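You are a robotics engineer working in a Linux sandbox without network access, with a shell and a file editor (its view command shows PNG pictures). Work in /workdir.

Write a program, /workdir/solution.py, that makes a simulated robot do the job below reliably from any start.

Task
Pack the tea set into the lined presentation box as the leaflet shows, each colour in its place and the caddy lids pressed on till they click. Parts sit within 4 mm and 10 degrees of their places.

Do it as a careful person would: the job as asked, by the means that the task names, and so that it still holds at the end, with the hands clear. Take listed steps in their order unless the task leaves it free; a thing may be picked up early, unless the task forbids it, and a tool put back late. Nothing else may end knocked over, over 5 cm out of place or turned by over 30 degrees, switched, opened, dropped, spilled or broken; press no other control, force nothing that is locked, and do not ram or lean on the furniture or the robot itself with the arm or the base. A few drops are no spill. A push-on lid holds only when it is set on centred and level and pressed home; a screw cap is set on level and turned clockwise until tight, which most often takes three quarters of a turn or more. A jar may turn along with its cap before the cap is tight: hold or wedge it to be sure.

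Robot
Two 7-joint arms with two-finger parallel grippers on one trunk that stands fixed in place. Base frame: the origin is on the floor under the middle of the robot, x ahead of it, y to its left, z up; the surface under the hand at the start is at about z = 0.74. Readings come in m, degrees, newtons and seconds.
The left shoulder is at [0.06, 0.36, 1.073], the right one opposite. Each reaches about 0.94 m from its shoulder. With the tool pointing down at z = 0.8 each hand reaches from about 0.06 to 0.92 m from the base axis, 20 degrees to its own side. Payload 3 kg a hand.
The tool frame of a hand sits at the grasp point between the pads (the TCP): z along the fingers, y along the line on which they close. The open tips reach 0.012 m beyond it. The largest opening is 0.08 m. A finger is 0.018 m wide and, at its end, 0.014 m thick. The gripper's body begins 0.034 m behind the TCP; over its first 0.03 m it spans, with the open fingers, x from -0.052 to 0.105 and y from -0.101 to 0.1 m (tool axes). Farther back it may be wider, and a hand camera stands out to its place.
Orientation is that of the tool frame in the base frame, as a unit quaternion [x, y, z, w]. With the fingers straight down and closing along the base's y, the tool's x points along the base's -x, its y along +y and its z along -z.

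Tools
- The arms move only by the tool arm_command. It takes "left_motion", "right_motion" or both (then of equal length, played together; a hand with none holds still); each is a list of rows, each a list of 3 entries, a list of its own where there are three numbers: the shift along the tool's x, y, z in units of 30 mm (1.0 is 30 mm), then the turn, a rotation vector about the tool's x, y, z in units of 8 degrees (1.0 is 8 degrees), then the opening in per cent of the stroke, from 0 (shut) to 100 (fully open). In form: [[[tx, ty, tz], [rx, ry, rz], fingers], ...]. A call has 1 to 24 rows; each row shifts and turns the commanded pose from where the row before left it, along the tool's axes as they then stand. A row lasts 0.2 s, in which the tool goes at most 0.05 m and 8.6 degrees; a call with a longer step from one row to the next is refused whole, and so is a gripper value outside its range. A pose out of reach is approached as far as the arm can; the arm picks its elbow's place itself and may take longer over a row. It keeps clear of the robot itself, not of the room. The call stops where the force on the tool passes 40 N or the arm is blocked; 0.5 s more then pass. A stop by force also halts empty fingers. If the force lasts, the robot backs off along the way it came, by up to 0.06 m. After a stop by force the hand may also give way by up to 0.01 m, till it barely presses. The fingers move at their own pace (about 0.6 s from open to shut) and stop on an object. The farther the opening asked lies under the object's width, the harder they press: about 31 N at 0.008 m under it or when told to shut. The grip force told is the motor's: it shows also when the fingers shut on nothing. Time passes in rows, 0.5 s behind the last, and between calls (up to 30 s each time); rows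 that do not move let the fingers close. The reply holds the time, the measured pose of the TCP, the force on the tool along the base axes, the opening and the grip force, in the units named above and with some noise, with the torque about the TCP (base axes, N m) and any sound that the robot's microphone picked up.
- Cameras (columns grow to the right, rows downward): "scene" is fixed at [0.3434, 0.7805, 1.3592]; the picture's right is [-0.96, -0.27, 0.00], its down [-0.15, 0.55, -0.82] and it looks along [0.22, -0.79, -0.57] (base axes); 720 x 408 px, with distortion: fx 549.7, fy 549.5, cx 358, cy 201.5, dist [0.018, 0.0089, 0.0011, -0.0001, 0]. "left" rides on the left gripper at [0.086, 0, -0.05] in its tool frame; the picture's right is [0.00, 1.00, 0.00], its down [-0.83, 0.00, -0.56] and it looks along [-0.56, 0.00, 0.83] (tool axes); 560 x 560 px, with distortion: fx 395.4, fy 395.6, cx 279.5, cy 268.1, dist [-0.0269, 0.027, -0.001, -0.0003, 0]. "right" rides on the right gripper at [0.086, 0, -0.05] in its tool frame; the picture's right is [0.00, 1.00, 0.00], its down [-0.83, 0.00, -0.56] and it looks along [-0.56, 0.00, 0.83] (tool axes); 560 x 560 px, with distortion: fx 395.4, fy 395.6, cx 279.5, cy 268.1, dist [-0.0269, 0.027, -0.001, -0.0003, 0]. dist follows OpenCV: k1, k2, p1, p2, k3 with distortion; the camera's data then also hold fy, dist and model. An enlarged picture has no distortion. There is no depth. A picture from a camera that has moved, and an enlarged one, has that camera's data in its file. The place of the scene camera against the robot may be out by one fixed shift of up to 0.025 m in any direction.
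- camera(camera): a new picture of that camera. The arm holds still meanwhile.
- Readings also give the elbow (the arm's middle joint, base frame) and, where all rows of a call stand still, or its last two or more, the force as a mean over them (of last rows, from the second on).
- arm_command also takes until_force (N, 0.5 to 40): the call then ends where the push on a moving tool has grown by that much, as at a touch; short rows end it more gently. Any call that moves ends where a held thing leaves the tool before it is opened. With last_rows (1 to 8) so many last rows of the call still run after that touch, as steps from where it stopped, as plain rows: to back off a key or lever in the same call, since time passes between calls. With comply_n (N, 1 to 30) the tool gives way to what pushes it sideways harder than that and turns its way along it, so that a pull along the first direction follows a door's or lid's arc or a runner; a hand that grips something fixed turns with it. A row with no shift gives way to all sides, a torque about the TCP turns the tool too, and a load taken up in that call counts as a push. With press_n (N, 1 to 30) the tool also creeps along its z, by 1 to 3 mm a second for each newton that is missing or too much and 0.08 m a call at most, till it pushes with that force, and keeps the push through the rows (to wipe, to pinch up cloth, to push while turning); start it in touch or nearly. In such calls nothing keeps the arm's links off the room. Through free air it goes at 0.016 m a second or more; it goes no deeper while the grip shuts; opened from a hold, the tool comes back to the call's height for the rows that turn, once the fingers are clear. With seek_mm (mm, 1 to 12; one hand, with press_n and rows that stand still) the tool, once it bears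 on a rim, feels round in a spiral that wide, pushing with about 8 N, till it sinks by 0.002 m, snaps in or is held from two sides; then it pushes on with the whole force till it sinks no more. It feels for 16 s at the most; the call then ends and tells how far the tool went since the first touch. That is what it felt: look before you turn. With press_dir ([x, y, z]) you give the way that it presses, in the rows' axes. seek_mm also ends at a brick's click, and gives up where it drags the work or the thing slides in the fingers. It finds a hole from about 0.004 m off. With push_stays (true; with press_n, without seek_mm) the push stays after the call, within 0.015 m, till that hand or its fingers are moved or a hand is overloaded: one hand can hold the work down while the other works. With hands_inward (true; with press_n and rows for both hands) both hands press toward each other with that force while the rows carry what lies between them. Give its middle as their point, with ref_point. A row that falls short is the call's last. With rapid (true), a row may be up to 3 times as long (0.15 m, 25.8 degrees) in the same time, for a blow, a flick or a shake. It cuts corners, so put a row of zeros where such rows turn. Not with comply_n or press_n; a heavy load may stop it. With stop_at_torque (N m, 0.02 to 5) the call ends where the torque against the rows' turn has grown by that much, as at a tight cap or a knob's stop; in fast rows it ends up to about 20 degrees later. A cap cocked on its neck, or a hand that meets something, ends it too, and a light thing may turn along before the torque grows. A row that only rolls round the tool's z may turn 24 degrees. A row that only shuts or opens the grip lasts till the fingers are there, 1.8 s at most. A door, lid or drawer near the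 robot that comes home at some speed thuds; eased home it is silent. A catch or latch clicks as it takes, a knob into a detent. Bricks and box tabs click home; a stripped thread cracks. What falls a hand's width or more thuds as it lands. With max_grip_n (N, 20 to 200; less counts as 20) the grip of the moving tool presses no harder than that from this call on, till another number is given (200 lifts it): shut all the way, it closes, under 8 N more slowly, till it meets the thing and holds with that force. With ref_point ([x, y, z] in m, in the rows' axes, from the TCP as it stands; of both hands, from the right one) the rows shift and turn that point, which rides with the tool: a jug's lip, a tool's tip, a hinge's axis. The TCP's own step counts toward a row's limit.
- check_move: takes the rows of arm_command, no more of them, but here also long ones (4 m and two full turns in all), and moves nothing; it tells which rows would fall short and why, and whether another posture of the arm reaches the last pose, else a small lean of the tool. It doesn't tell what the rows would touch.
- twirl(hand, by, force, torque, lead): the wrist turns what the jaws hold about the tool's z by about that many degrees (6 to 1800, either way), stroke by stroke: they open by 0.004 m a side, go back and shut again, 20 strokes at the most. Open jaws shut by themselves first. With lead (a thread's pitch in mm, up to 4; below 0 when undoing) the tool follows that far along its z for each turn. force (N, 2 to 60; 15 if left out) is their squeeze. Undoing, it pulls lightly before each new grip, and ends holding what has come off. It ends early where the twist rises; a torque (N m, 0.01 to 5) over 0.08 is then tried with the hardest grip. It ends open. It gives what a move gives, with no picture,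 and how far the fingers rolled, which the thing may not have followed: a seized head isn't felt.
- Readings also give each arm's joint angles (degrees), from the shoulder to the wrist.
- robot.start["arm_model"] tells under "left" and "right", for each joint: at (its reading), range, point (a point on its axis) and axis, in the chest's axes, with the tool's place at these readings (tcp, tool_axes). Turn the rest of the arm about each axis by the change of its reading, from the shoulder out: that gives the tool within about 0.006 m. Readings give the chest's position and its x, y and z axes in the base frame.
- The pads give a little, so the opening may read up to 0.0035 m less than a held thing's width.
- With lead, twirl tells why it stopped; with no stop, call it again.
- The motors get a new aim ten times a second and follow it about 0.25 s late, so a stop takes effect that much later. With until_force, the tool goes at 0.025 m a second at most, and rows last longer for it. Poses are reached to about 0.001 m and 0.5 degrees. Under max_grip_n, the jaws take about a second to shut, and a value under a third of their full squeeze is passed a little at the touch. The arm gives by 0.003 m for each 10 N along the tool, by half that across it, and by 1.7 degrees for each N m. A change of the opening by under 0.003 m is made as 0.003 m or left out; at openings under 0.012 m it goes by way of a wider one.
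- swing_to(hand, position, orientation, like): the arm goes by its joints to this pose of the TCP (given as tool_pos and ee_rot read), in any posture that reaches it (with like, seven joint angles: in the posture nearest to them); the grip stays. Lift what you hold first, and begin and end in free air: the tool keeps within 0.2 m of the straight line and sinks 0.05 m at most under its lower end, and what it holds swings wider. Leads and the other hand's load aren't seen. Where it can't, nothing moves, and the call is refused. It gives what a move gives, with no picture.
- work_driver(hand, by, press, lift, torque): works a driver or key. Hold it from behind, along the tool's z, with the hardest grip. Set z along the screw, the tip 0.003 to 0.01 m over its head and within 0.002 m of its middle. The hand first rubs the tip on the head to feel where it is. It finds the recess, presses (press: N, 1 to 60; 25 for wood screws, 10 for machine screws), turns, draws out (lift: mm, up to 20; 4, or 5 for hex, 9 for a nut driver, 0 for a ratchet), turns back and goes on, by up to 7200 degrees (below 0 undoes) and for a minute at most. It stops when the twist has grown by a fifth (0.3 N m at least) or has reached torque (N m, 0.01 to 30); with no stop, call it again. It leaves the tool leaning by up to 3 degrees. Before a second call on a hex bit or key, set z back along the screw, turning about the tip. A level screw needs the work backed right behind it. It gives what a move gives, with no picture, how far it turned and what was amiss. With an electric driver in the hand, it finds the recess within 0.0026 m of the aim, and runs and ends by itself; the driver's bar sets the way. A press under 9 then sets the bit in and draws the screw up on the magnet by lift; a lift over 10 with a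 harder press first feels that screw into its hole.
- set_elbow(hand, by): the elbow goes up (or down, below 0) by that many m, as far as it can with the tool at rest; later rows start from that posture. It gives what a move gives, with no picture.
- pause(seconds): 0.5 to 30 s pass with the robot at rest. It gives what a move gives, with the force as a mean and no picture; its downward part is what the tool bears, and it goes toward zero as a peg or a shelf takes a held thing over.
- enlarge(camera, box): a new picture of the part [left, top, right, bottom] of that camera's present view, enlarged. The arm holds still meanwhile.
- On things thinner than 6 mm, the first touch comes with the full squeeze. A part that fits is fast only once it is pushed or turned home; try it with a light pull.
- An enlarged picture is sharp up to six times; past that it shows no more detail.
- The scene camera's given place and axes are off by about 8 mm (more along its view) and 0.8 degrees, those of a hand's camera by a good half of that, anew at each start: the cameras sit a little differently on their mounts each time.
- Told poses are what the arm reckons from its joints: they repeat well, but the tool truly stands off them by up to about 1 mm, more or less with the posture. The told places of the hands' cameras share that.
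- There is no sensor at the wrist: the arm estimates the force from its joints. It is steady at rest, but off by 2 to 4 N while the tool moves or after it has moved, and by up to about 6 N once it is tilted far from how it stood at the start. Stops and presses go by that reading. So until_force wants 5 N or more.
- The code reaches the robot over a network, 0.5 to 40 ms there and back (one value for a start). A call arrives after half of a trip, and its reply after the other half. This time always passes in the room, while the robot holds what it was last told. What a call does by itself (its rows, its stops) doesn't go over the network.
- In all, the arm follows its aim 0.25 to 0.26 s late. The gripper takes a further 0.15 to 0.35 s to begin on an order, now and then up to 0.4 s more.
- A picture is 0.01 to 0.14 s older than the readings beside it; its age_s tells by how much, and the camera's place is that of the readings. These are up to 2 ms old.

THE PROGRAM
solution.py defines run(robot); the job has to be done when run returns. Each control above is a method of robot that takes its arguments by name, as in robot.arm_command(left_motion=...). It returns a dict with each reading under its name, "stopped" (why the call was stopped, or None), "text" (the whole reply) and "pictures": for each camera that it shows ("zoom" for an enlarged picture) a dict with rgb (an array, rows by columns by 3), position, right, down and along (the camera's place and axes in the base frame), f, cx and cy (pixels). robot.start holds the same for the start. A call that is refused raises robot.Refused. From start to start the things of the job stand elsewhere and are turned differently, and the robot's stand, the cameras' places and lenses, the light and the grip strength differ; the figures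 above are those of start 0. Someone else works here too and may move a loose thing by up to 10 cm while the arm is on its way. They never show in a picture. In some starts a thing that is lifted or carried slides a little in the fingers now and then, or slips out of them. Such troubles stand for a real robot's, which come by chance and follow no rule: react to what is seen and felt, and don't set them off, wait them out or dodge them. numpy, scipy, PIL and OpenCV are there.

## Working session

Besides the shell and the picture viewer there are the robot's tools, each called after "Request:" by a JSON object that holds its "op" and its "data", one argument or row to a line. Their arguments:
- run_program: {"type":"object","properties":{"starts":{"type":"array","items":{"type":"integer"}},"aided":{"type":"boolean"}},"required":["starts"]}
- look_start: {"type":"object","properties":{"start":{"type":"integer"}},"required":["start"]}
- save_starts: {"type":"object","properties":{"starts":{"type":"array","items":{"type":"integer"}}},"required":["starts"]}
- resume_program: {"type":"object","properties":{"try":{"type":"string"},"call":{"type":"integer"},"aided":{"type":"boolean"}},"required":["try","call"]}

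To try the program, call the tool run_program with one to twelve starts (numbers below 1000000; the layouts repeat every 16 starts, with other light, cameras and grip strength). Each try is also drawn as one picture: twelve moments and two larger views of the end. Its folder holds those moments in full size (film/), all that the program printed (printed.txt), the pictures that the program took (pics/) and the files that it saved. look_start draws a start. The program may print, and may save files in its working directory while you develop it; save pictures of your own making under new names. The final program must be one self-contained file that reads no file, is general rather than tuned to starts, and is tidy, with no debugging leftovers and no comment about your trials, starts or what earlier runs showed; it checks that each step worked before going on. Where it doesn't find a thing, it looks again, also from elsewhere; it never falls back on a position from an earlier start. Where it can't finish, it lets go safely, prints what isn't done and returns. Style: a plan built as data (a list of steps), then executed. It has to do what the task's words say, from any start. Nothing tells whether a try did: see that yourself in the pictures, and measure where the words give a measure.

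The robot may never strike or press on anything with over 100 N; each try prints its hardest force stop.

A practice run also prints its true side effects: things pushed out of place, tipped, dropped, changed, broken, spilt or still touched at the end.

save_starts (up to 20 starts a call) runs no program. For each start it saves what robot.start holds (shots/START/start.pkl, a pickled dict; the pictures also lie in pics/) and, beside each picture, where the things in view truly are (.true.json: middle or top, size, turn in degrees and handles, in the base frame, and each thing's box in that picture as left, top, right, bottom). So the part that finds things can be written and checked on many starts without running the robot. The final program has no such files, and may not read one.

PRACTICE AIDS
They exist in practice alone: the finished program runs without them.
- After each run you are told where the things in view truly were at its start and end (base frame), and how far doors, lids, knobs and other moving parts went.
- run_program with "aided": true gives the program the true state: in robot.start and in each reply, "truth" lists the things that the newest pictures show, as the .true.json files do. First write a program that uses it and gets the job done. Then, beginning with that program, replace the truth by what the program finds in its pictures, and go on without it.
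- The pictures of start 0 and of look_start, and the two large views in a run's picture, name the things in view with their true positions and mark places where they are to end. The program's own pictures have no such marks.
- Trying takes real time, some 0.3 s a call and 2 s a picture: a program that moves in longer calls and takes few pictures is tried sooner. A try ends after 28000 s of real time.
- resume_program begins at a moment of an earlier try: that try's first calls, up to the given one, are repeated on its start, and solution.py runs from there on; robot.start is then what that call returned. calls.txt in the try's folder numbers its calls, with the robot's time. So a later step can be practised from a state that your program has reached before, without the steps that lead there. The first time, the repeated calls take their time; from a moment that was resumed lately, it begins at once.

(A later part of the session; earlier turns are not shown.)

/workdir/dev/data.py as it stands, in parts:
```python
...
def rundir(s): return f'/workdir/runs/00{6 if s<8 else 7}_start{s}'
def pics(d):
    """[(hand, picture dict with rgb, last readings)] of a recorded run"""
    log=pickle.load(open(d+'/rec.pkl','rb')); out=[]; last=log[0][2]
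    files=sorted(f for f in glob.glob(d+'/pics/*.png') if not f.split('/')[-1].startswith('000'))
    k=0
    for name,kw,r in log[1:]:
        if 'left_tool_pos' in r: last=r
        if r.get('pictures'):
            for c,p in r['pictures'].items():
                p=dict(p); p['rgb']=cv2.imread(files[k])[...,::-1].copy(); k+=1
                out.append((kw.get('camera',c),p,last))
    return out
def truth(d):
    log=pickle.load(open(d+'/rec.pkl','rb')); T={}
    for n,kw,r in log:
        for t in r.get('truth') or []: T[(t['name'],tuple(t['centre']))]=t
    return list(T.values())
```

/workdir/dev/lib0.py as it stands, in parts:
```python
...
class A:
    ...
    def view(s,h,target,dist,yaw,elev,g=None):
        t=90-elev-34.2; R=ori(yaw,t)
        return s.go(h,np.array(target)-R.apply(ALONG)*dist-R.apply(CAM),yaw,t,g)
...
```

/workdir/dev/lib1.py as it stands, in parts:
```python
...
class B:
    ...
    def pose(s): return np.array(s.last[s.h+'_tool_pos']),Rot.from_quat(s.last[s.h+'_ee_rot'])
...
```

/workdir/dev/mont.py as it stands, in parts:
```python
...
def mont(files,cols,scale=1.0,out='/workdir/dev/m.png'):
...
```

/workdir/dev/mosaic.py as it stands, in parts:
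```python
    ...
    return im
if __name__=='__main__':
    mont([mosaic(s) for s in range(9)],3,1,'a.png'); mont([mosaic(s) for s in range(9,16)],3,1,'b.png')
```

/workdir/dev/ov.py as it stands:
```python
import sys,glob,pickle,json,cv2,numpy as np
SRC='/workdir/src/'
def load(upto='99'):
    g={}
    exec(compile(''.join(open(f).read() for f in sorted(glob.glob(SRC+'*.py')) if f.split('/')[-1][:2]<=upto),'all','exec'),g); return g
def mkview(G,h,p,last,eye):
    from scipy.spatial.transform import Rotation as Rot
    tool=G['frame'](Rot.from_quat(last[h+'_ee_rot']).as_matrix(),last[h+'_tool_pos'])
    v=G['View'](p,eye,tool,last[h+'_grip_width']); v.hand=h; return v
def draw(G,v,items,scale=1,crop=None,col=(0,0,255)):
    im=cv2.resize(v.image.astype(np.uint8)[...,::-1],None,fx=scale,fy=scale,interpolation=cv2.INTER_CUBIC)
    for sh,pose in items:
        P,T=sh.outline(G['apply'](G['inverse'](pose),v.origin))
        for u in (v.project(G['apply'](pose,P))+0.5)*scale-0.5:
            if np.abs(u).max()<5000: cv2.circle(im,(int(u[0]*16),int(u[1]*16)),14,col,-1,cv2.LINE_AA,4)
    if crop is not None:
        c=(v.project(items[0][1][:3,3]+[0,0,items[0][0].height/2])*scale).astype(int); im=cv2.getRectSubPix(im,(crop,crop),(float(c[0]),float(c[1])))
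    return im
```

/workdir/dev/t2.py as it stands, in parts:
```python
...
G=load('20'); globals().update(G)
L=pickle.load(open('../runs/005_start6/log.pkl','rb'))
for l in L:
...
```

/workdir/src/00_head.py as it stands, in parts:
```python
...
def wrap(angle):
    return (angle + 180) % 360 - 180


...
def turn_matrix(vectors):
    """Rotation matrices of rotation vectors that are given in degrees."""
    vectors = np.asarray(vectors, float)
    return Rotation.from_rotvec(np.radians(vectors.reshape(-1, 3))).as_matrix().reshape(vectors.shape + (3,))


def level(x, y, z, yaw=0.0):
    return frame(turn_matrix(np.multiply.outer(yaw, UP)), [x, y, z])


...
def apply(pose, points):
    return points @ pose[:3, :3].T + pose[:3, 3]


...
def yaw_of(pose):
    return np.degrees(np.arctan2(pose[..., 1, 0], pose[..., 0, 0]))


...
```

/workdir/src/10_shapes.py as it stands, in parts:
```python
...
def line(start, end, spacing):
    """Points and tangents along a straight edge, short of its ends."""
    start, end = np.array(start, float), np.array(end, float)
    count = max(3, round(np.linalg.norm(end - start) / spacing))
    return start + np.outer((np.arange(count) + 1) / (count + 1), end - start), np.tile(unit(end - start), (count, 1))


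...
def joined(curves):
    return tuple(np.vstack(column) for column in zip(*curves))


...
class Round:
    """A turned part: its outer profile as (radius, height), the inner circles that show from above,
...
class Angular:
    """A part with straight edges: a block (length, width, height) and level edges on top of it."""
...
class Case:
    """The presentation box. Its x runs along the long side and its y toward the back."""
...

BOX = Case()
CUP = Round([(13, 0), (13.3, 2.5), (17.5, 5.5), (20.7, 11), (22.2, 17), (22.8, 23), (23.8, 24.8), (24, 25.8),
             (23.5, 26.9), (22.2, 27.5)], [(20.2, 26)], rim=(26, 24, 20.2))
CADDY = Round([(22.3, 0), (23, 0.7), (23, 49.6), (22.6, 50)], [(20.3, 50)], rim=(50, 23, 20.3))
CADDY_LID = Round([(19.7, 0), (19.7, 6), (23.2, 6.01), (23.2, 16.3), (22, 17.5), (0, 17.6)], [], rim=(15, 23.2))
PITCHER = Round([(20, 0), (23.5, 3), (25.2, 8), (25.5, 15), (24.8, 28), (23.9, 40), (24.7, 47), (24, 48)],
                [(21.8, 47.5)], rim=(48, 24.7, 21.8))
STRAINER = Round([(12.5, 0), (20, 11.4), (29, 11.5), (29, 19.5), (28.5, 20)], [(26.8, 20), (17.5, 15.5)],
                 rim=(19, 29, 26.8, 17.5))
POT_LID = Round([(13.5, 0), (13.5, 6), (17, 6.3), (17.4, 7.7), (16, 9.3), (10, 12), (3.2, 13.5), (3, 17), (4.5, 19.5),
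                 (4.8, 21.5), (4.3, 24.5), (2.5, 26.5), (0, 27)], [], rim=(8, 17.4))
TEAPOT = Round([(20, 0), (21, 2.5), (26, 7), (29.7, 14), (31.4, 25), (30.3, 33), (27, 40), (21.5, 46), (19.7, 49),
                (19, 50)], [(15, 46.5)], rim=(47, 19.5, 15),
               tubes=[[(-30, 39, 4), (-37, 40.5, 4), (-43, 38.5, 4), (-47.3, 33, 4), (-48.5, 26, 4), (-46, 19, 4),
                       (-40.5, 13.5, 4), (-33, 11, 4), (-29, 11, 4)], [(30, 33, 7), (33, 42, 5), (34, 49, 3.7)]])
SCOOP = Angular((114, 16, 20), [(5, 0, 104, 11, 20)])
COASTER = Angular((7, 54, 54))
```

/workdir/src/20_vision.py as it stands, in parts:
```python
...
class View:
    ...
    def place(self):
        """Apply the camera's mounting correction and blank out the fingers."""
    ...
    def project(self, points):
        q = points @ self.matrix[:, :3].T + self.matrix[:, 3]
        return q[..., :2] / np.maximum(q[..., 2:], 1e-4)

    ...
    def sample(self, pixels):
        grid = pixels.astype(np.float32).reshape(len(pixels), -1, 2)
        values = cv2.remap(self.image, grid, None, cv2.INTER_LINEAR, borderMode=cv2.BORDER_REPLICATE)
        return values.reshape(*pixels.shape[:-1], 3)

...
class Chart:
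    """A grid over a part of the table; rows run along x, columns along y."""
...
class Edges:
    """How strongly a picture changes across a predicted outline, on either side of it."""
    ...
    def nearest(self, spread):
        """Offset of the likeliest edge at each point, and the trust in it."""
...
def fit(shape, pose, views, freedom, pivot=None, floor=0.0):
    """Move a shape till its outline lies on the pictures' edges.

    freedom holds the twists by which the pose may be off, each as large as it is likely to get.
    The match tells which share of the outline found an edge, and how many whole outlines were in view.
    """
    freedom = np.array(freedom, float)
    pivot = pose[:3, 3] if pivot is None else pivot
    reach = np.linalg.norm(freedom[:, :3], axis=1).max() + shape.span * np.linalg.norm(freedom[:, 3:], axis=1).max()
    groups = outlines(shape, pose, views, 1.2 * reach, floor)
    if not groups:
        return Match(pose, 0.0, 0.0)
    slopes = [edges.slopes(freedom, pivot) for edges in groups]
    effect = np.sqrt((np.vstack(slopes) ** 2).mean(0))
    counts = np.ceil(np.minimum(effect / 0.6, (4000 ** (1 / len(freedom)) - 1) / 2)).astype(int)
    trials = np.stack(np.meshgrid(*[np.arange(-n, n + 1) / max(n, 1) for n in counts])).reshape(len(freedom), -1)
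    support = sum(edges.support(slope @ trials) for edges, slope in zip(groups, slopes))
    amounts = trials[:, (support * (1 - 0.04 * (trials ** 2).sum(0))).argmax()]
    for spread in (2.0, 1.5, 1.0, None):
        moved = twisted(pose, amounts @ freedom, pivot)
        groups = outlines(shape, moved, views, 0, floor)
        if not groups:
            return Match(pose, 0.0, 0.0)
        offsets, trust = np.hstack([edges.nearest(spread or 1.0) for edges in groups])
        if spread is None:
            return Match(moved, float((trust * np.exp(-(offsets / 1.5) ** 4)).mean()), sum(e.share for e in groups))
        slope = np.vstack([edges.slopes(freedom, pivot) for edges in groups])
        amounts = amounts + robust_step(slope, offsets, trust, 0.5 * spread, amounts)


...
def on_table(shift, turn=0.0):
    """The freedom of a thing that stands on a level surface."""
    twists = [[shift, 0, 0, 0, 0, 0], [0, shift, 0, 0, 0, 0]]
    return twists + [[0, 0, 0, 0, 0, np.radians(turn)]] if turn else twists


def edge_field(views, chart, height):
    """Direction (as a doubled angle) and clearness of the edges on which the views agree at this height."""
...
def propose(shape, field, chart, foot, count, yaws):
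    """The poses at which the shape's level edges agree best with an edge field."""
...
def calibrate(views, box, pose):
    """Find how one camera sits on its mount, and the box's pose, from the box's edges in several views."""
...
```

View /workdir/dev/a.png

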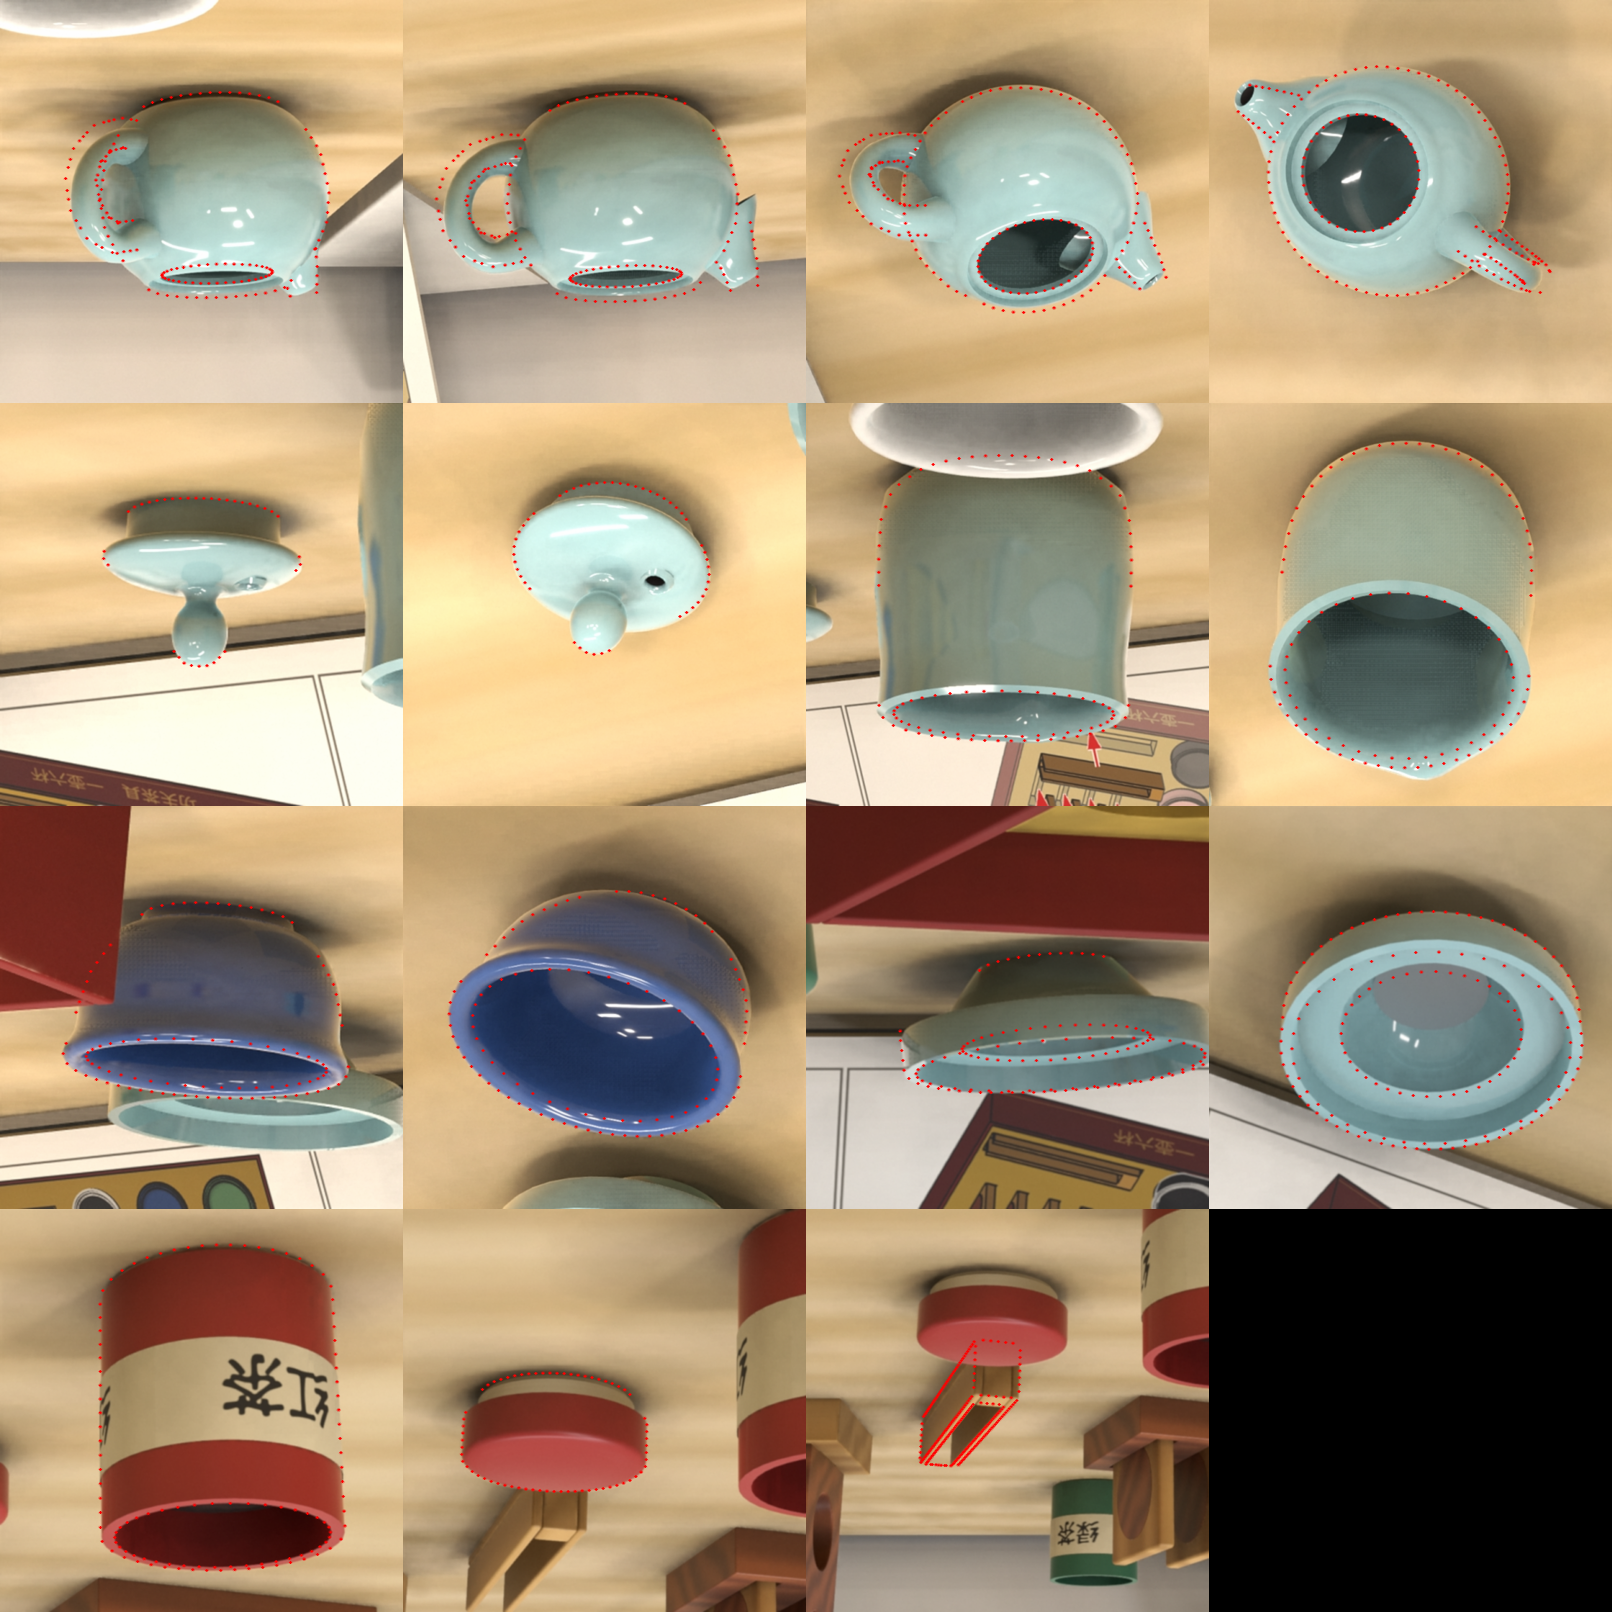

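```bash
cd /workdir/dev; cat > t3.py <<'E'
from ov import *; from mont import mont; from data import *
G=load('20'); globals().update(G)
def plane(v,pose,e1,e2,r1,r2,S,grid=5):
    a=np.arange(r1[0]*S,r1[1]*S)/S; b=np.arange(r2[1]*S,r2[0]*S,-1)/S
    P=apply(pose,(a[None,:,None]*np.array(e1)+b[:,None,None]*np.array(e2))*MM)
    im=v.sample(v.project(P)).clip(0,255).astype(np.uint8)[...,::-1].copy(); o=im.copy()
    for k in range(-(-r1[0]//grid)*grid,r1[1],grid):
        x=int((k-r1[0])*S); cv2.line(o,(x,0),(x,9999),(255,0,0) if k%(2*grid)==0 else (0,0,0),1)
        if k%(2*grid)==0: cv2.putText(im,str(k),(x,12),0,0.4,(0,0,255))
    for k in range(-(-r2[0]//grid)*grid,r2[1],grid):
        y=int((r2[1]-k)*S); cv2.line(o,(0,y),(9999,y),(255,0,0) if k%(2*grid)==0 else (0,0,0),1)
        if k%(2*grid)==0: cv2.putText(im,str(k),(0,y),0,0.4,(0,0,255))
    return cv2.addWeighted(im,0.8,o,0.2,0)
def start(s,box=None):
    P=pics(rundir(s)); eyes={h:Eye() for h in('left','right')}; V=[mkview(G,h,p,l,eyes[h]) for h,p,l in P]
    b=[t for t in truth(rundir(s)) if 'box' in t['name']][0]
    for h in eyes: calibrate([v for v in V if v.hand==h][-4:],BOX,level(*b['centre'][:2],0.74,b['yaw']))
    for v in V: v.place()
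    return V,eyes
if __name__=='__main__':
    L=pickle.load(open('../runs/005_start6/log.pkl','rb'))
    eyes={h:Eye() for h in('left','right')}; V=[mkview(G,l[1],l[2],l[3],eyes[l[1]]) for l in L]
    for h in eyes: calibrate([v for v,l in zip(V,L) if l[0]=='box' and l[1]==h],BOX,level(0.517,-0.061,0.74,170))
    for v in V: v.place()
    X,Y,Z=np.eye(3)
    ims=[plane(V[32],level(.8515,.2402,.74,55),X,Z,(-58,42),(-4,56),8),plane(V[16],level(.85,-.09,.76),X,Y,(-32,32),(-32,32),7)]
    V0,eyes=start(0)
    P=pics('../runs/010_start0') if False else None
    log=pickle.load(open('../runs/010_start0/rec.pkl','rb')); files=sorted(glob.glob('../runs/010_start0/pics/*.png')); 
    W=[]; last=None; shots=[]
    for n,kw,r in log[1:]:
        if 'left_tool_pos' in r: last=r
        if r.get('pictures'): shots.append((r['pictures']['right'],last))
    for (p,l),f in zip(shots,files[-len(shots):]):
        p=dict(p,rgb=cv2.imread(f)[...,::-1].copy()); W.append(mkview(G,'right',p,l,eyes['right']))
    print(len(W))
    ims.append(plane(W[-1],level(.831,-.123,.76,88),X,Y,(-65,65),(-20,20),6))
    ims.append(plane(W[-8],level(.757,-.2115,.76,-80),X,Y,(-70,70),(-50,50),4.5))
    ims.append(plane(W[-8],level(.757,-.2115,.74,-80)@level(.0375-.0035,0,0),Y,Z,(-50,50),(-5,65),6))
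    ims.append(plane(W[-7],level(.757,-.2115,.74,-80)@level(0,-.04,0),X,Z,(-70,70),(-5,65),5))
    mont(ims,2,1,'a.png')
E
python t3.py
```

```text
15
```

View /workdir/dev/a.png

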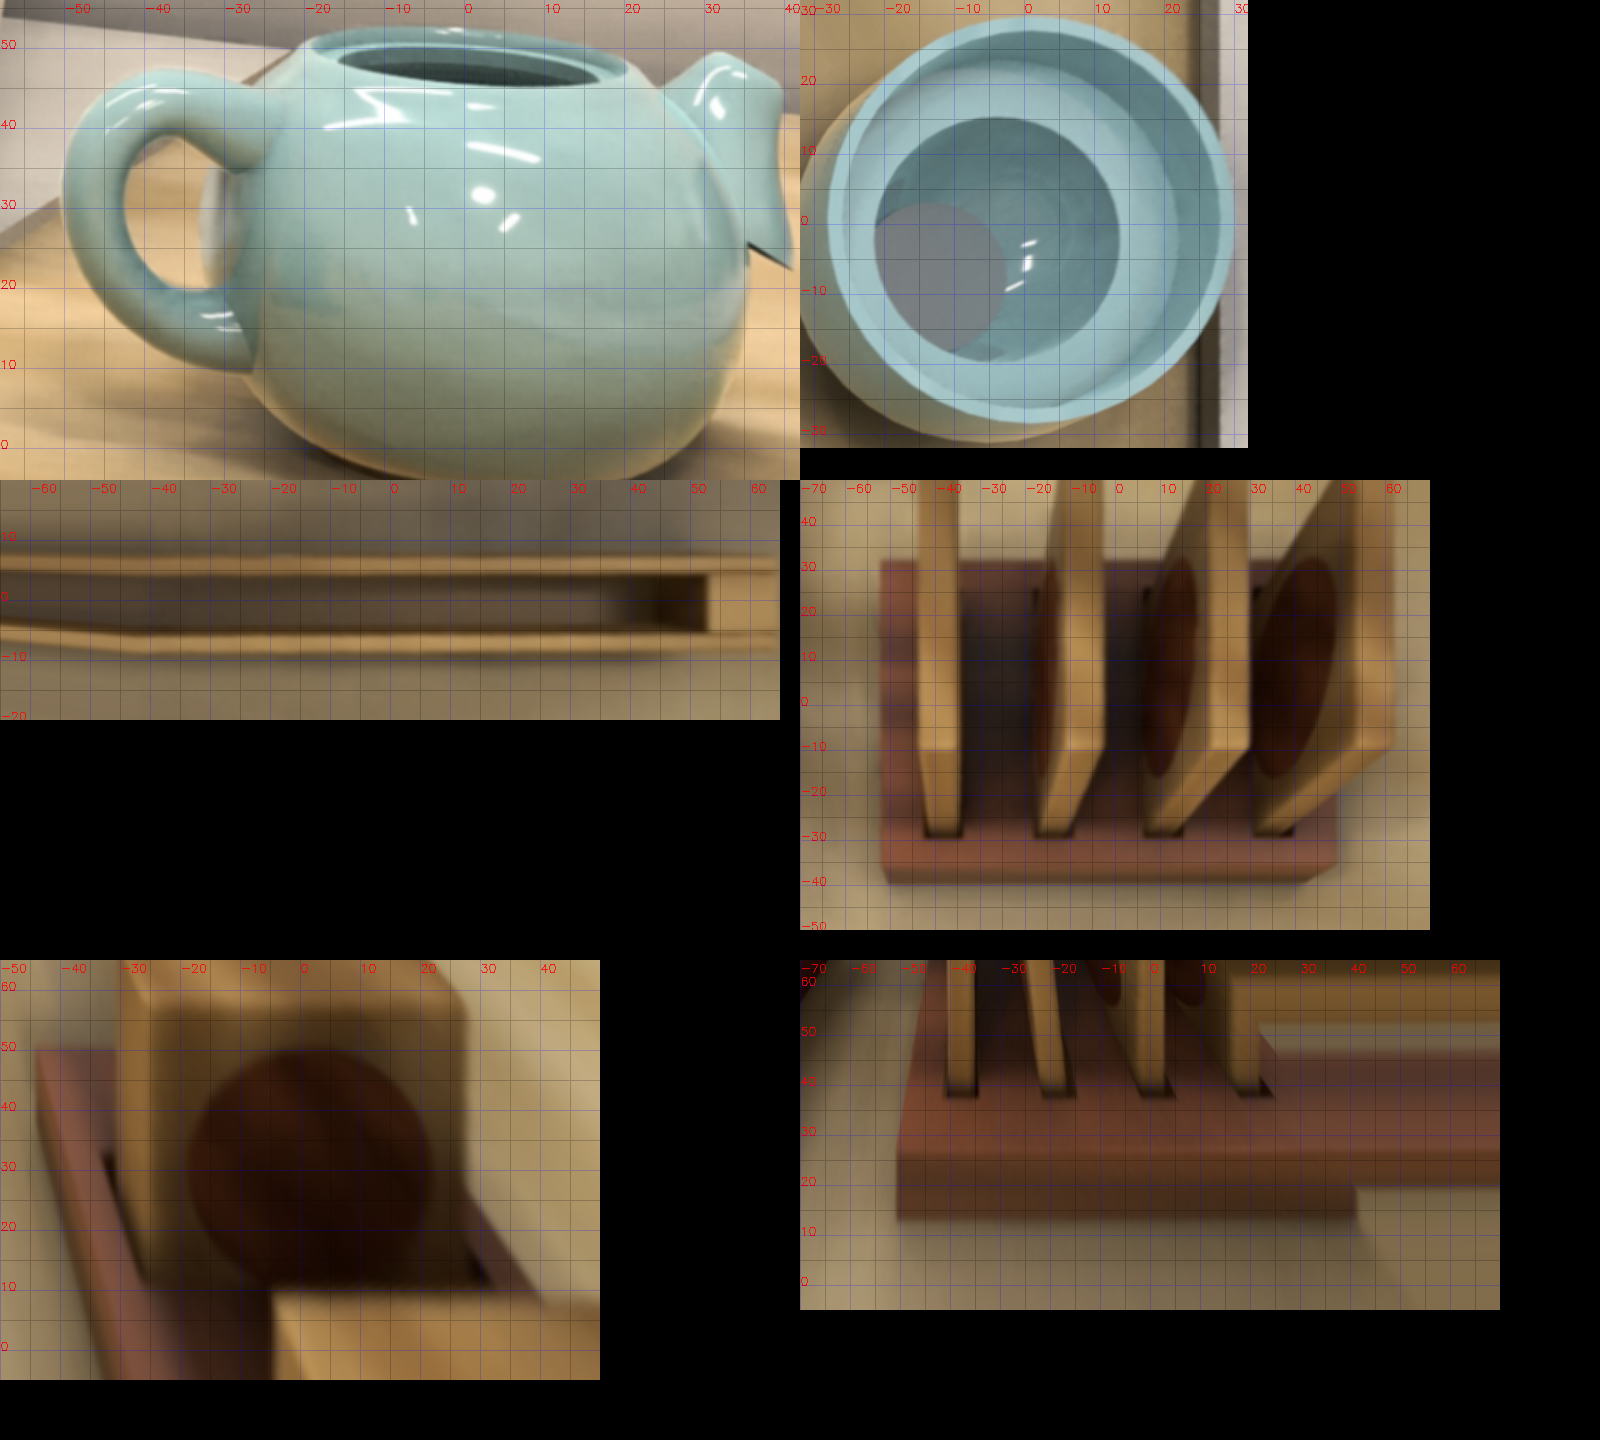

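```bash
cd /workdir; python - <<'E'
import re
s=open('src/10_shapes.py').read()
a=s.index('CUP = Round'); 
s=s[:a]+'''CUP = Round([(13, 0), (13.3, 2.5), (17.5, 5.5), (20.7, 11), (22.2, 17), (22.8, 23), (23.8, 24.8), (24, 25.8),
             (23.5, 26.9), (22.2, 27.5)], [(20.2, 26)], rim=(26, 24, 20.2))
CADDY = Round([(22.3, 0), (23, 0.7), (23, 49.6), (22.6, 50)], [(20.3, 50)], rim=(50, 23, 20.3))
CADDY_LID = Round([(19.7, 0), (19.7, 6), (23.2, 6.01), (23.2, 16.3), (22, 17.5), (0, 17.6)], [], rim=(15, 23.2))
PITCHER = Round([(20, 0), (23.5, 3), (25.2, 8), (25.5, 15), (24.8, 28), (23.9, 40), (24.7, 47), (24.2, 48)],
                [(21.8, 47.5), (24.6, 47.6)], rim=(48, 24.7, 21.8))
STRAINER = Round([(12.5, 0), (20, 11.4), (29, 11.5), (29, 20)], [(29, 20), (27, 20), (17.5, 14.2)],
                 rim=(19, 29, 27, 17.5))
POT_LID = Round([(13.5, 0), (13.5, 6), (17, 6.3), (17.4, 7.7), (16, 9.3), (10, 12), (3.2, 13.5), (3, 17), (4.5, 19.5),
                 (4.8, 21.5), (4.3, 24.5), (2.5, 26.5), (0, 27)], [(17.3, 7.7)], rim=(8, 17.4))
TEAPOT = Round([(20, 0), (21, 2.5), (26, 7), (29.7, 14), (31.4, 25), (30.3, 33), (27, 39.5), (21.3, 45.5), (19.6, 48.3),
                (18.8, 49)], [(15, 46.5)], rim=(47, 19.5, 15),
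               tubes=[[(-29, 38.5, 4.5), (-34, 41.5, 4.3), (-39.5, 42.8, 4.2), (-44.5, 40.5, 4), (-47.7, 35.5, 3.8),
                       (-48.3, 29.5, 3.8), (-47, 23.5, 3.9), (-43, 18, 4.1), (-37, 14.8, 4.5), (-30, 13.8, 4.8)],
                      [(32, 27, 6.5), (32, 38, 5.5), (33.3, 47.5, 4.3)]])
SCOOP = Angular((114, 16, 20), [(7, 0, 100, 10, 20)])
COASTER = Angular((7, 54, 54))
RACK = Angular((104, 70, 16))


'''
open('src/10_shapes.py','w').write(s)
E
cd dev; cat > t4.py <<'E'
from t3 import *
from scipy.optimize import least_squares
ims=[]
for s in (0,2,7,12):
    V,eyes=start(s)
    ims+= [V[i].image.astype(np.uint8)[...,::-1] for i in (0,5,16)]
mont(ims,6,0.47,'a.png')
V,eyes=start(0)
mont([cv2.resize(V[0].image.astype(np.uint8)[...,::-1],None,fx=1.5,fy=1.5),cv2.resize(V[3].image.astype(np.uint8)[...,::-1],None,fx=1.5,fy=1.5)],2,1,'b.png')
E
python t4.py
```

```text
(no output)
```

View /workdir/dev/a.png

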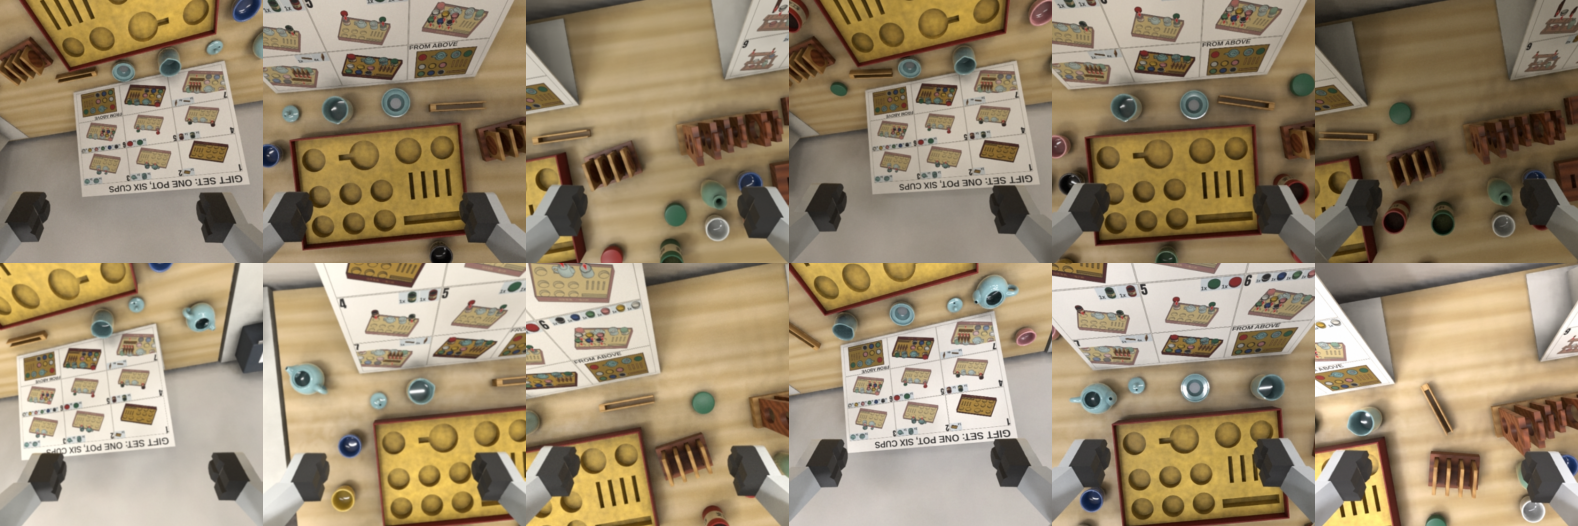

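```bash
cd /workdir/dev; cat > t4.py <<'E'
from t3 import *
from scipy.optimize import least_squares
class Bd:
    span=0.3; height=0.3
    def __init__(s,W,H,lean,z0=0):
        t=np.array([np.sin(np.radians(lean))*H,0,np.cos(np.radians(lean))*H]); s.c=[np.array([0,-W/2,z0]),np.array([0,W/2,z0])]; s.c+=[s.c[1]+t,s.c[0]+t]
        s.e=joined(line(s.c[k-1],s.c[k],0.008) for k in range(4))
    def outline(s,eye): return s.e
V,eyes=start(0); uv=np.array([(157,196),(481,123),(532,391),(170,419)])
x=least_squares(lambda x:(V[0].project(apply(level(x[0],x[1],.74,x[2]),np.array(Bd(*x[3:]).c)))-uv).ravel(),[.888,.05,0,.43,.32,20]).x; print(x)
ims=[]
for s,(x0,y0) in {0:(x[0],x[1]),2:(x[0],x[1]),7:(0.85,-0.11),12:(0.87,0.03)}.items():
    V,eyes=start(s); y=np.r_[x0,y0,x[2:],0.002]
    m=fit(Bd(*y[3:]),level(y[0],y[1],.74,y[2]),V,on_table(0.03,2)); y[:3]=*m.pose[:2,3],yaw_of(m.pose)
    for sp in (5,3,2,1.5,1,1):
        E=[]
        P,T=Bd(*y[3:]).e; po=level(y[0],y[1],.74,y[2])
        for v in V:
            e=Edges(v,apply(po,P),T@po[:3,:3].T,12)
            if len(e.points)>10:
                idx=[int(np.argmin(np.abs(apply(po,P)-q).sum(1))) for q in e.points]; E.append((e,idx,*e.nearest(sp)))
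        n=[len(line(*Bd(*y[3:]).c[k-1:k+1 if k else None][:2] if k else (Bd(*y[3:]).c[3],Bd(*y[3:]).c[0]),0.008)[0]) for k in range(4)]
        def res(z):
            c=Bd(*z[3:]).c; P=np.vstack([c[k-1]+np.outer((np.arange(n[k])+1)/(n[k]+1),c[k]-c[k-1]) for k in range(4)]); P=apply(level(z[0],z[1],.74,z[2]),P)
            return np.concatenate([(((e.view.project(P[i])-e.pixels)*e.across).sum(1)-o)*w for e,i,o,w in E])
        r=least_squares(res,y,loss='cauchy',f_scale=.5,x_scale=[.001,.001,.1,.001,.001,.1,.001]); y=r.x
    print(s,np.round(y,4),np.median(abs(r.fun)))
    ims+=[draw(G,V[i],[(Bd(*y[3:]),level(y[0],y[1],.74,y[2]))],0.7) for i in(0,5)]
mont(ims,4,1,'a.png')
E
python t4.py
```

```text
[ 0.8910632   0.04945227 -0.45014153  0.42385119  0.30317339 27.29992681]
0 [8.91400e-01 4.99000e-02 3.80000e-02 4.19900e-01 2.98100e-01 2.71858e+01
 5.50000e-03] 0.4028349687463796
2 [ 8.94200e-01  4.89000e-02 -8.23500e-01  4.17700e-01  3.00400e-01
  2.62627e+01  1.00000e-03] 0.52324781456538
7 [ 8.4790e-01 -1.1830e-01  9.8510e-01  4.2130e-01  3.0080e-01  2.8092e+01
  5.1000e-03] 0.25224565828166123
12 [ 8.51500e-01 -1.00000e-03 -5.46000e-01  4.19000e-01  3.00300e-01
  2.77063e+01  4.90000e-03] 0.35551886218153783
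```

View /workdir/dev/a.png

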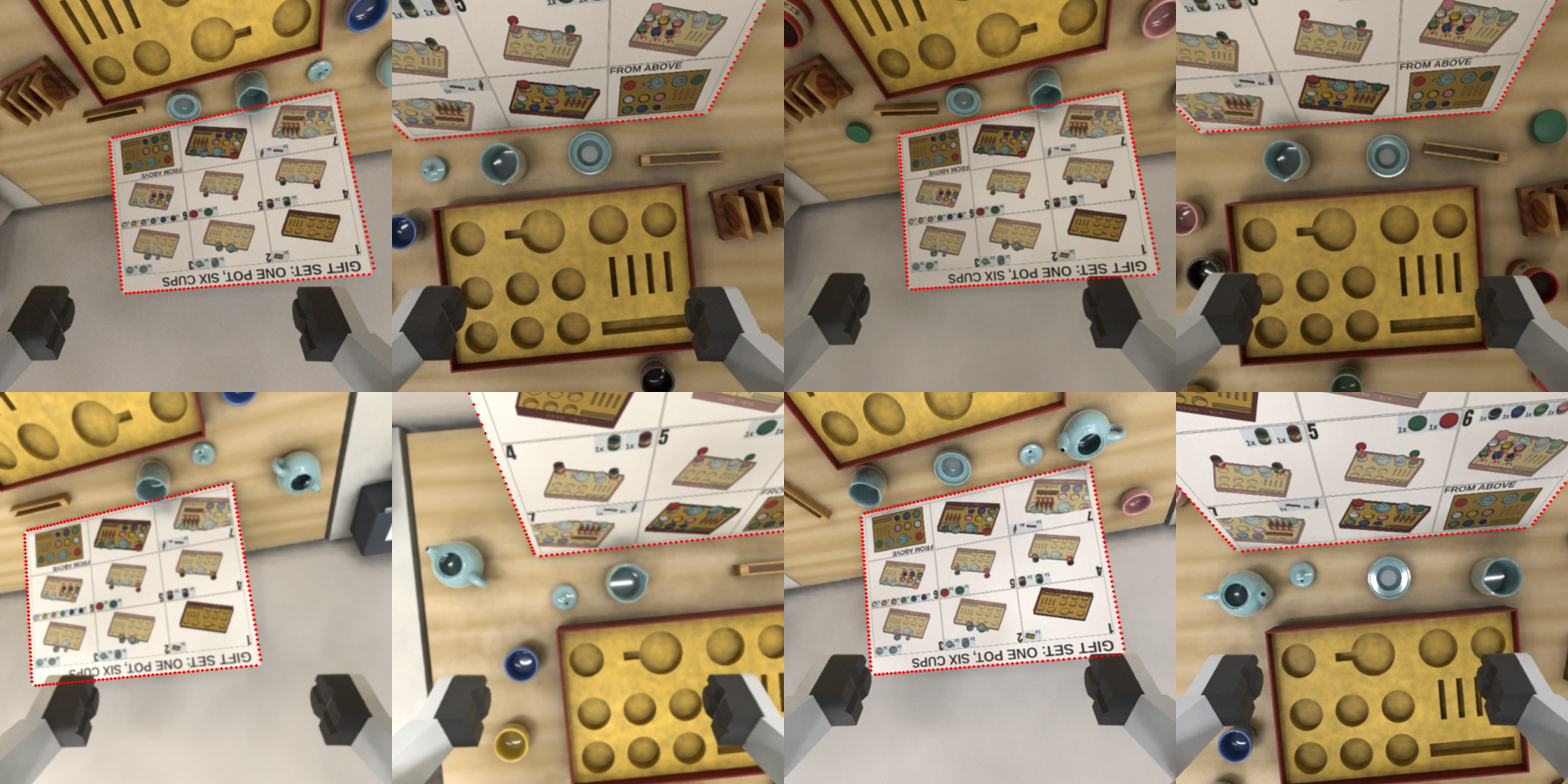

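```bash
cd /workdir; python - <<'E'
s=open('src/10_shapes.py').read()
s=s.replace('''BOX = Case()
''','''class Board:
    """The leaflet on its stand. Its origin is the middle of its lower edge and it leans back along x."""

    def __init__(self):
        foot, rise = np.array([0, 210, 5]) * MM, 300 * MM * turn_matrix([0, 28, 0])[:, 2]
        ends = [foot * [1, -1, 1], foot, foot + rise, foot * [1, -1, 1] + rise]
        self.height, self.span = ends[2][2], 0.3
        self.edges = joined(line(ends[k - 1], ends[k], 12 * MM) for k in range(4))
        self.plan = line(ends[0], ends[1], 3 * MM)
        face = np.linspace(np.linspace(ends[0], ends[1], 43), np.linspace(ends[3], ends[2], 43), 41).reshape(-1, 3)
        stand = face[(np.abs(face[:, 1]) == 210 * MM) & (face[:, 2] < 0.2)]
        self.skin = np.vstack([face] + [stand * [1, 1, share] for share in (0.25, 0.5, 0.75)])

    def outline(self, eye):
        return self.edges


BOX = Case()
LEAFLET = Board()
''')
open('src/10_shapes.py','w').write(s)
E
cd dev; cat > t5.py <<'E'
from t3 import *
import time
SH={'tasting cup':CUP,'little teapot':TEAPOT,'little teapot lid':POT_LID,'sharing pitcher':PITCHER,'tea strainer':STRAINER,'sample caddy':CADDY,'cup coaster':COASTER,'bamboo tea scoop':SCOOP}
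for s in map(int,sys.argv[1:]):
    P=pics(rundir(s)); eyes={h:Eye() for h in('left','right')}; V=[mkview(G,h,p,l,eyes[h]) for h,p,l in P]
    T=truth(rundir(s)); b=[t for t in T if 'box' in t['name']][0]
    t0=time.time()
    ch=Chart((0.25,-0.6),(1.05,0.55),0.004)
    for h in eyes:
        W=[v for v in V if v.hand==h][:-4]
        c=propose(BOX,edge_field(W,ch,0.764),ch,0.74,2,np.arange(0,360,4))
        m=calibrate(W,BOX,c[0]); m1=eyes[h].mount.copy(); m2=calibrate([v for v in V if v.hand==h],BOX,m.pose)
        print(s,h,np.round((c[0][:2,3]-b['centre'][:2])*1e3),wrap(yaw_of(c[0])-b['yaw']),round(m.score,2),round(m2.score,2),np.round((m.pose[:3,3]-m2.pose[:3,3])*1e3,1),np.round((m1-eyes[h].mount)[:3,3]*1e3,1),np.round(np.degrees(Rotation.from_matrix(m1[:3,:3].T@eyes[h].mount[:3,:3]).as_rotvec()),2),np.round((m2.pose[:3,3]-[*b['centre'][:2],.74])*1e3,1))
    W=[v for i,v in enumerate(V) if i<=6 or 11<=i<=16]
    c=propose(LEAFLET,edge_field(W,ch,0.745),ch,0.74,12,np.arange(-40,41,2))
    M=sorted([fit(LEAFLET,p,W,[[.008,0,0,0,0,0],[0,.06,0,0,0,0],[0,0,0,0,0,.025]]) for p in c],key=lambda m:-m.score)
    print('  leaflet',[(np.round(m.pose[:2,3],3).tolist(),round(float(yaw_of(m.pose)),1),round(m.score,2)) for m in M[:3]],round(time.time()-t0,1))
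E
python t5.py 0 1 2 3 4 5 6 7 8 9 10 11 12 13 14 15
```

```text
0 left [ 1. -6.] 1.0 0.99 0.99 [0.1 0.  0.2] [ 0.1 -0.1 -0.2] [0.02 0.01 0.  ] [ 0.3 -1.4 -0.6]
0 right [-3.  6.] 1.0 0.99 0.99 [ 0.   0.  -1.5] [-0.5 -0.   1. ] [-0.07 -0.05  0.06] [ 0.   0.6 -0. ]
  leaflet [([0.892, 0.05], -0.0, 0.86), ([0.804, 0.089], 1.1, 0.57), ([0.287, -0.036], 0.0, 0.56)] 3.9
1 left [-1. -9.] -2.0 0.98 0.98 [-0.   0.   0.4] [-0.5 -0.  -0.3] [ 0.02 -0.07  0.  ] [ 0.9 -0.9 -1. ]
1 right [ 3. -1.] -2.0 0.99 0.99 [ 0.4  0.2 -1.6] [-0.5  0.1  1.1] [-0.07 -0.04  0.01] [ 0.5  0.1 -0.2]
  leaflet [([0.892, 0.05], 0.0, 0.95), ([0.892, -0.094], 0.1, 0.69), ([0.813, 0.092], -0.5, 0.55)] 3.8
2 left [2. 2.] -2.0 0.98 0.92 [0.3 0.  0.6] [-0.9 -0.5 -0.5] [ 0.12 -0.14  0.02] [ 0.2 -1.2 -1.7]
2 right [-2. -2.] 2.0 0.99 0.99 [ 0.4  0.1 -1.5] [-0.5 -0.4  1.2] [ 0.01 -0.04  0.01] [-0.1  0.3  1.4]
  leaflet [([0.892, 0.048], -0.0, 0.73), ([0.287, -0.031], 0.1, 0.53), ([0.801, 0.157], -0.4, 0.51)] 4.0
3 left [1. 3.] -1.0 0.98 0.98 [ 0.3  0.1 -0.9] [-0.3 -0.4  0.8] [ 0.02 -0.06 -0.01] [ 0.4 -0.8  0.3]
3 right [ 5. -1.] -1.0 0.99 0.99 [0.1 0.2 0.6] [ 0.1  0.  -0.5] [ 0.03  0.   -0.02] [ 0.7 -1.   0.1]
  leaflet [([0.892, -0.051], -0.0, 0.93), ([0.892, 0.093], -0.0, 0.76), ([0.287, -0.016], -0.1, 0.53)] 3.3
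4 left [ 2. -2.] -2.0 0.99 0.99 [-0.1  0.2  0.4] [ 0.5 -0.1 -0.4] [ 0.01  0.06 -0.  ] [ 0.2 -0.8 -0.5]
4 right [-2.  6.] 2.0 0.98 0.97 [ 0.2  0.2 -1.6] [-0.4 -1.4  1.6] [ 0.13 -0.05  0.04] [-0.2 -0.3  0.3]
  leaflet [([0.902, 0.05], 0.2, 0.97), ([0.902, -0.094], -0.2, 0.62), ([0.8, 0.104], -0.0, 0.53)] 3.7
5 left [4. 0.] 2.0 0.99 0.94 [-0.1  0.2  0.5] [-0.5 -0.4 -0.6] [ 0.07 -0.06  0.  ] [-0.3 -1.  -1.6]
5 right [0. 4.] -2.0 0.99 0.99 [ 0.  0. -0.] [-0.5  0.2 -0.2] [-0.01 -0.06  0.  ] [-0.3  0.6  0.2]
  leaflet [([0.844, -0.012], -0.1, 0.82), ([1.028, -0.411], -1.2, 0.54), ([1.028, -0.411], -1.3, 0.52)] 4.0
6 left [-3.  1.] -2.0 0.99 0.99 [0.  0.1 0.7] [-0.1 -0.2 -0.8] [ 0.05 -0.03  0.01] [ 1.   0.4 -0.6]
6 right [-3.  1.] -2.0 0.98 0.98 [-0.1  0.  -0.2] [ 0.2  0.1 -0.2] [-0.01  0.04  0.01] [-0.1  0.7  0.9]
  leaflet [([0.893, -0.05], 0.0, 0.93), ([0.287, 0.003], -0.0, 0.44), ([1.007, -0.333], -2.7, 0.41)] 3.7
7 left [2. 0.] 2.0 0.98 0.98 [ 0.2 -0.1 -0.5] [-0.1 -0.6  0.3] [ 0.05 -0.02  0.01] [ 0.4  0.1 -0.2]
7 right [-2. -4.] 2.0 0.98 0.93 [ 0.3 -0.1 -0.2] [ 0.2 -0.5  0.3] [0.07 0.05 0.  ] [ 0.8 -1.6 -0.5]
  leaflet [([0.848, -0.118], 0.8, 0.81), ([0.848, -0.119], 0.8, 0.81), ([0.849, -0.229], 0.7, 0.62)] 4.3
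8 left [ 8. -4.] 2.0 0.99 0.99 [ 0.3 -0.  -0.4] [ 0.2 -0.8  0.3] [0.09 0.01 0.02] [ 0.6 -0.2  0.1]
8 right [0. 0.] 2.0 0.99 0.99 [ 0.2 -0.   0.7] [-0.4  0.1 -0.8] [ 0.03 -0.04 -0.03] [0.1 1.3 0.3]
  leaflet [([0.848, -0.016], -0.1, 0.85), ([0.519, -0.036], 0.1, 0.54), ([0.747, 0.048], 0.2, 0.51)] 3.6
9 left [ 0. -4.] -2.0 0.99 0.99 [ 0.2 -0.2 -1.1] [ 0.7 -0.5  0.7] [0.04 0.1  0.01] [ 1.2 -1.5  0.4]
9 right [4. 0.] -2.0 0.99 0.99 [-0.   0.  -1.7] [ 0.1 -0.1  0.9] [-0.06  0.02  0.05] [ 0.  -0.8  0.2]
  leaflet [([0.848, 0.112], 1.1, 0.92), ([0.848, 0.112], 1.1, 0.92), ([0.851, -0.03], 1.1, 0.61)] 3.8
10 left [0. 0.] 2.0 0.99 0.99 [-0.   0.2  0.2] [-0.5 -0.2 -0.4] [ 0.01 -0.08 -0.01] [ 0.1 -0.  -0.5]
10 right [4. 0.] -2.0 0.99 0.99 [ 0.4  0.3 -1.1] [-0.9  0.3  0.8] [-0.05 -0.1  -0.03] [-0.   0.5  0.7]
  leaflet [([0.842, 0.011], -0.0, 0.79), ([0.849, -0.28], 2.5, 0.58), ([1.029, -0.397], -1.3, 0.55)] 3.6
11 left [-2. -2.] 2.0 0.99 0.99 [ 0.2 -0.1 -0.6] [-0.3 -0.4  0.5] [ 0.03 -0.04  0.  ] [-0.7 -0.7  0.8]
11 right [2. 2.] 2.0 0.99 0.99 [ 0.3 -0.  -1.5] [ 0.3 -0.2  1.1] [-0.02  0.05  0.02] [ 0.9 -0.1  1.6]
  leaflet [([0.892, -0.051], 0.3, 0.81), ([0.902, -0.297], 3.0, 0.53), ([0.57, -0.095], -0.0, 0.52)] 4.4
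12 left [-4.  4.] 2.0 0.99 0.99 [ 0.  -0.   0.2] [ 0.2 -0.  -0. ] [0.01 0.03 0.01] [ 0.6  0.2 -0.6]
12 right [-4.  4.] 2.0 0.99 0.99 [ 0.3  0.1 -1.2] [0.1 0.1 0.8] [-0.04  0.03  0.  ] [-0.6  1.3  0.2]
  leaflet [([0.851, -0.012], -0.5, 0.75), ([0.847, -0.338], -1.0, 0.54), ([0.519, -0.059], -0.2, 0.53)] 4.1
13 left [0. 4.] 2.0 0.98 0.98 [-0.   0.2 -0.7] [-0.1  0.2  0.2] [-0.07 -0.03 -0.04] [ 0.   1.2 -1. ]
13 right [0. 0.] -2.0 0.99 0.99 [-0.  0. -0.] [-0.1  0.2  0.1] [-0.02 -0.01  0.01] [ 0.2  0.1 -0.4]
  leaflet [([0.842, 0.001], -0.0, 0.89), ([0.976, 0.028], -0.1, 0.47), ([0.747, 0.013], -0.0, 0.47)] 3.9
14 left [-3.  2.] 0.0 0.98 0.98 [-0.2 -0.  -0.2] [-0.4  0.5 -0.1] [-0.08 -0.04 -0.03] [-1.4  0.3 -0.8]
14 right [1. 6.] 0.0 0.99 0.99 [-0.3 -0.   0.7] [-0.5  0.1 -0.7] [-0.   -0.08 -0.  ] [-0.7  0.  -0.5]
  leaflet [([0.841, -0.06], 0.1, 0.74), ([0.842, -0.219], 0.2, 0.54), ([1.031, -0.464], -0.0, 0.47)] 3.6
15 left [-4.  2.] 2.0 0.98 0.98 [-0.2 -0.  -0.6] [ 0.2 -0.3  0.7] [-0.01  0.04 -0.05] [-0.8  1.3  1.1]
15 right [-4. -2.] -2.0 0.99 0.99 [ 0.2  0.1 -1.2] [0.5 0.6 0.9] [-0.11  0.07  0.  ] [0.  0.3 0.1]
  leaflet [([0.842, -0.059], 0.2, 0.77), ([0.518, -0.088], 0.3, 0.58), ([1.032, -0.417], 0.1, 0.51)] 4.1
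```

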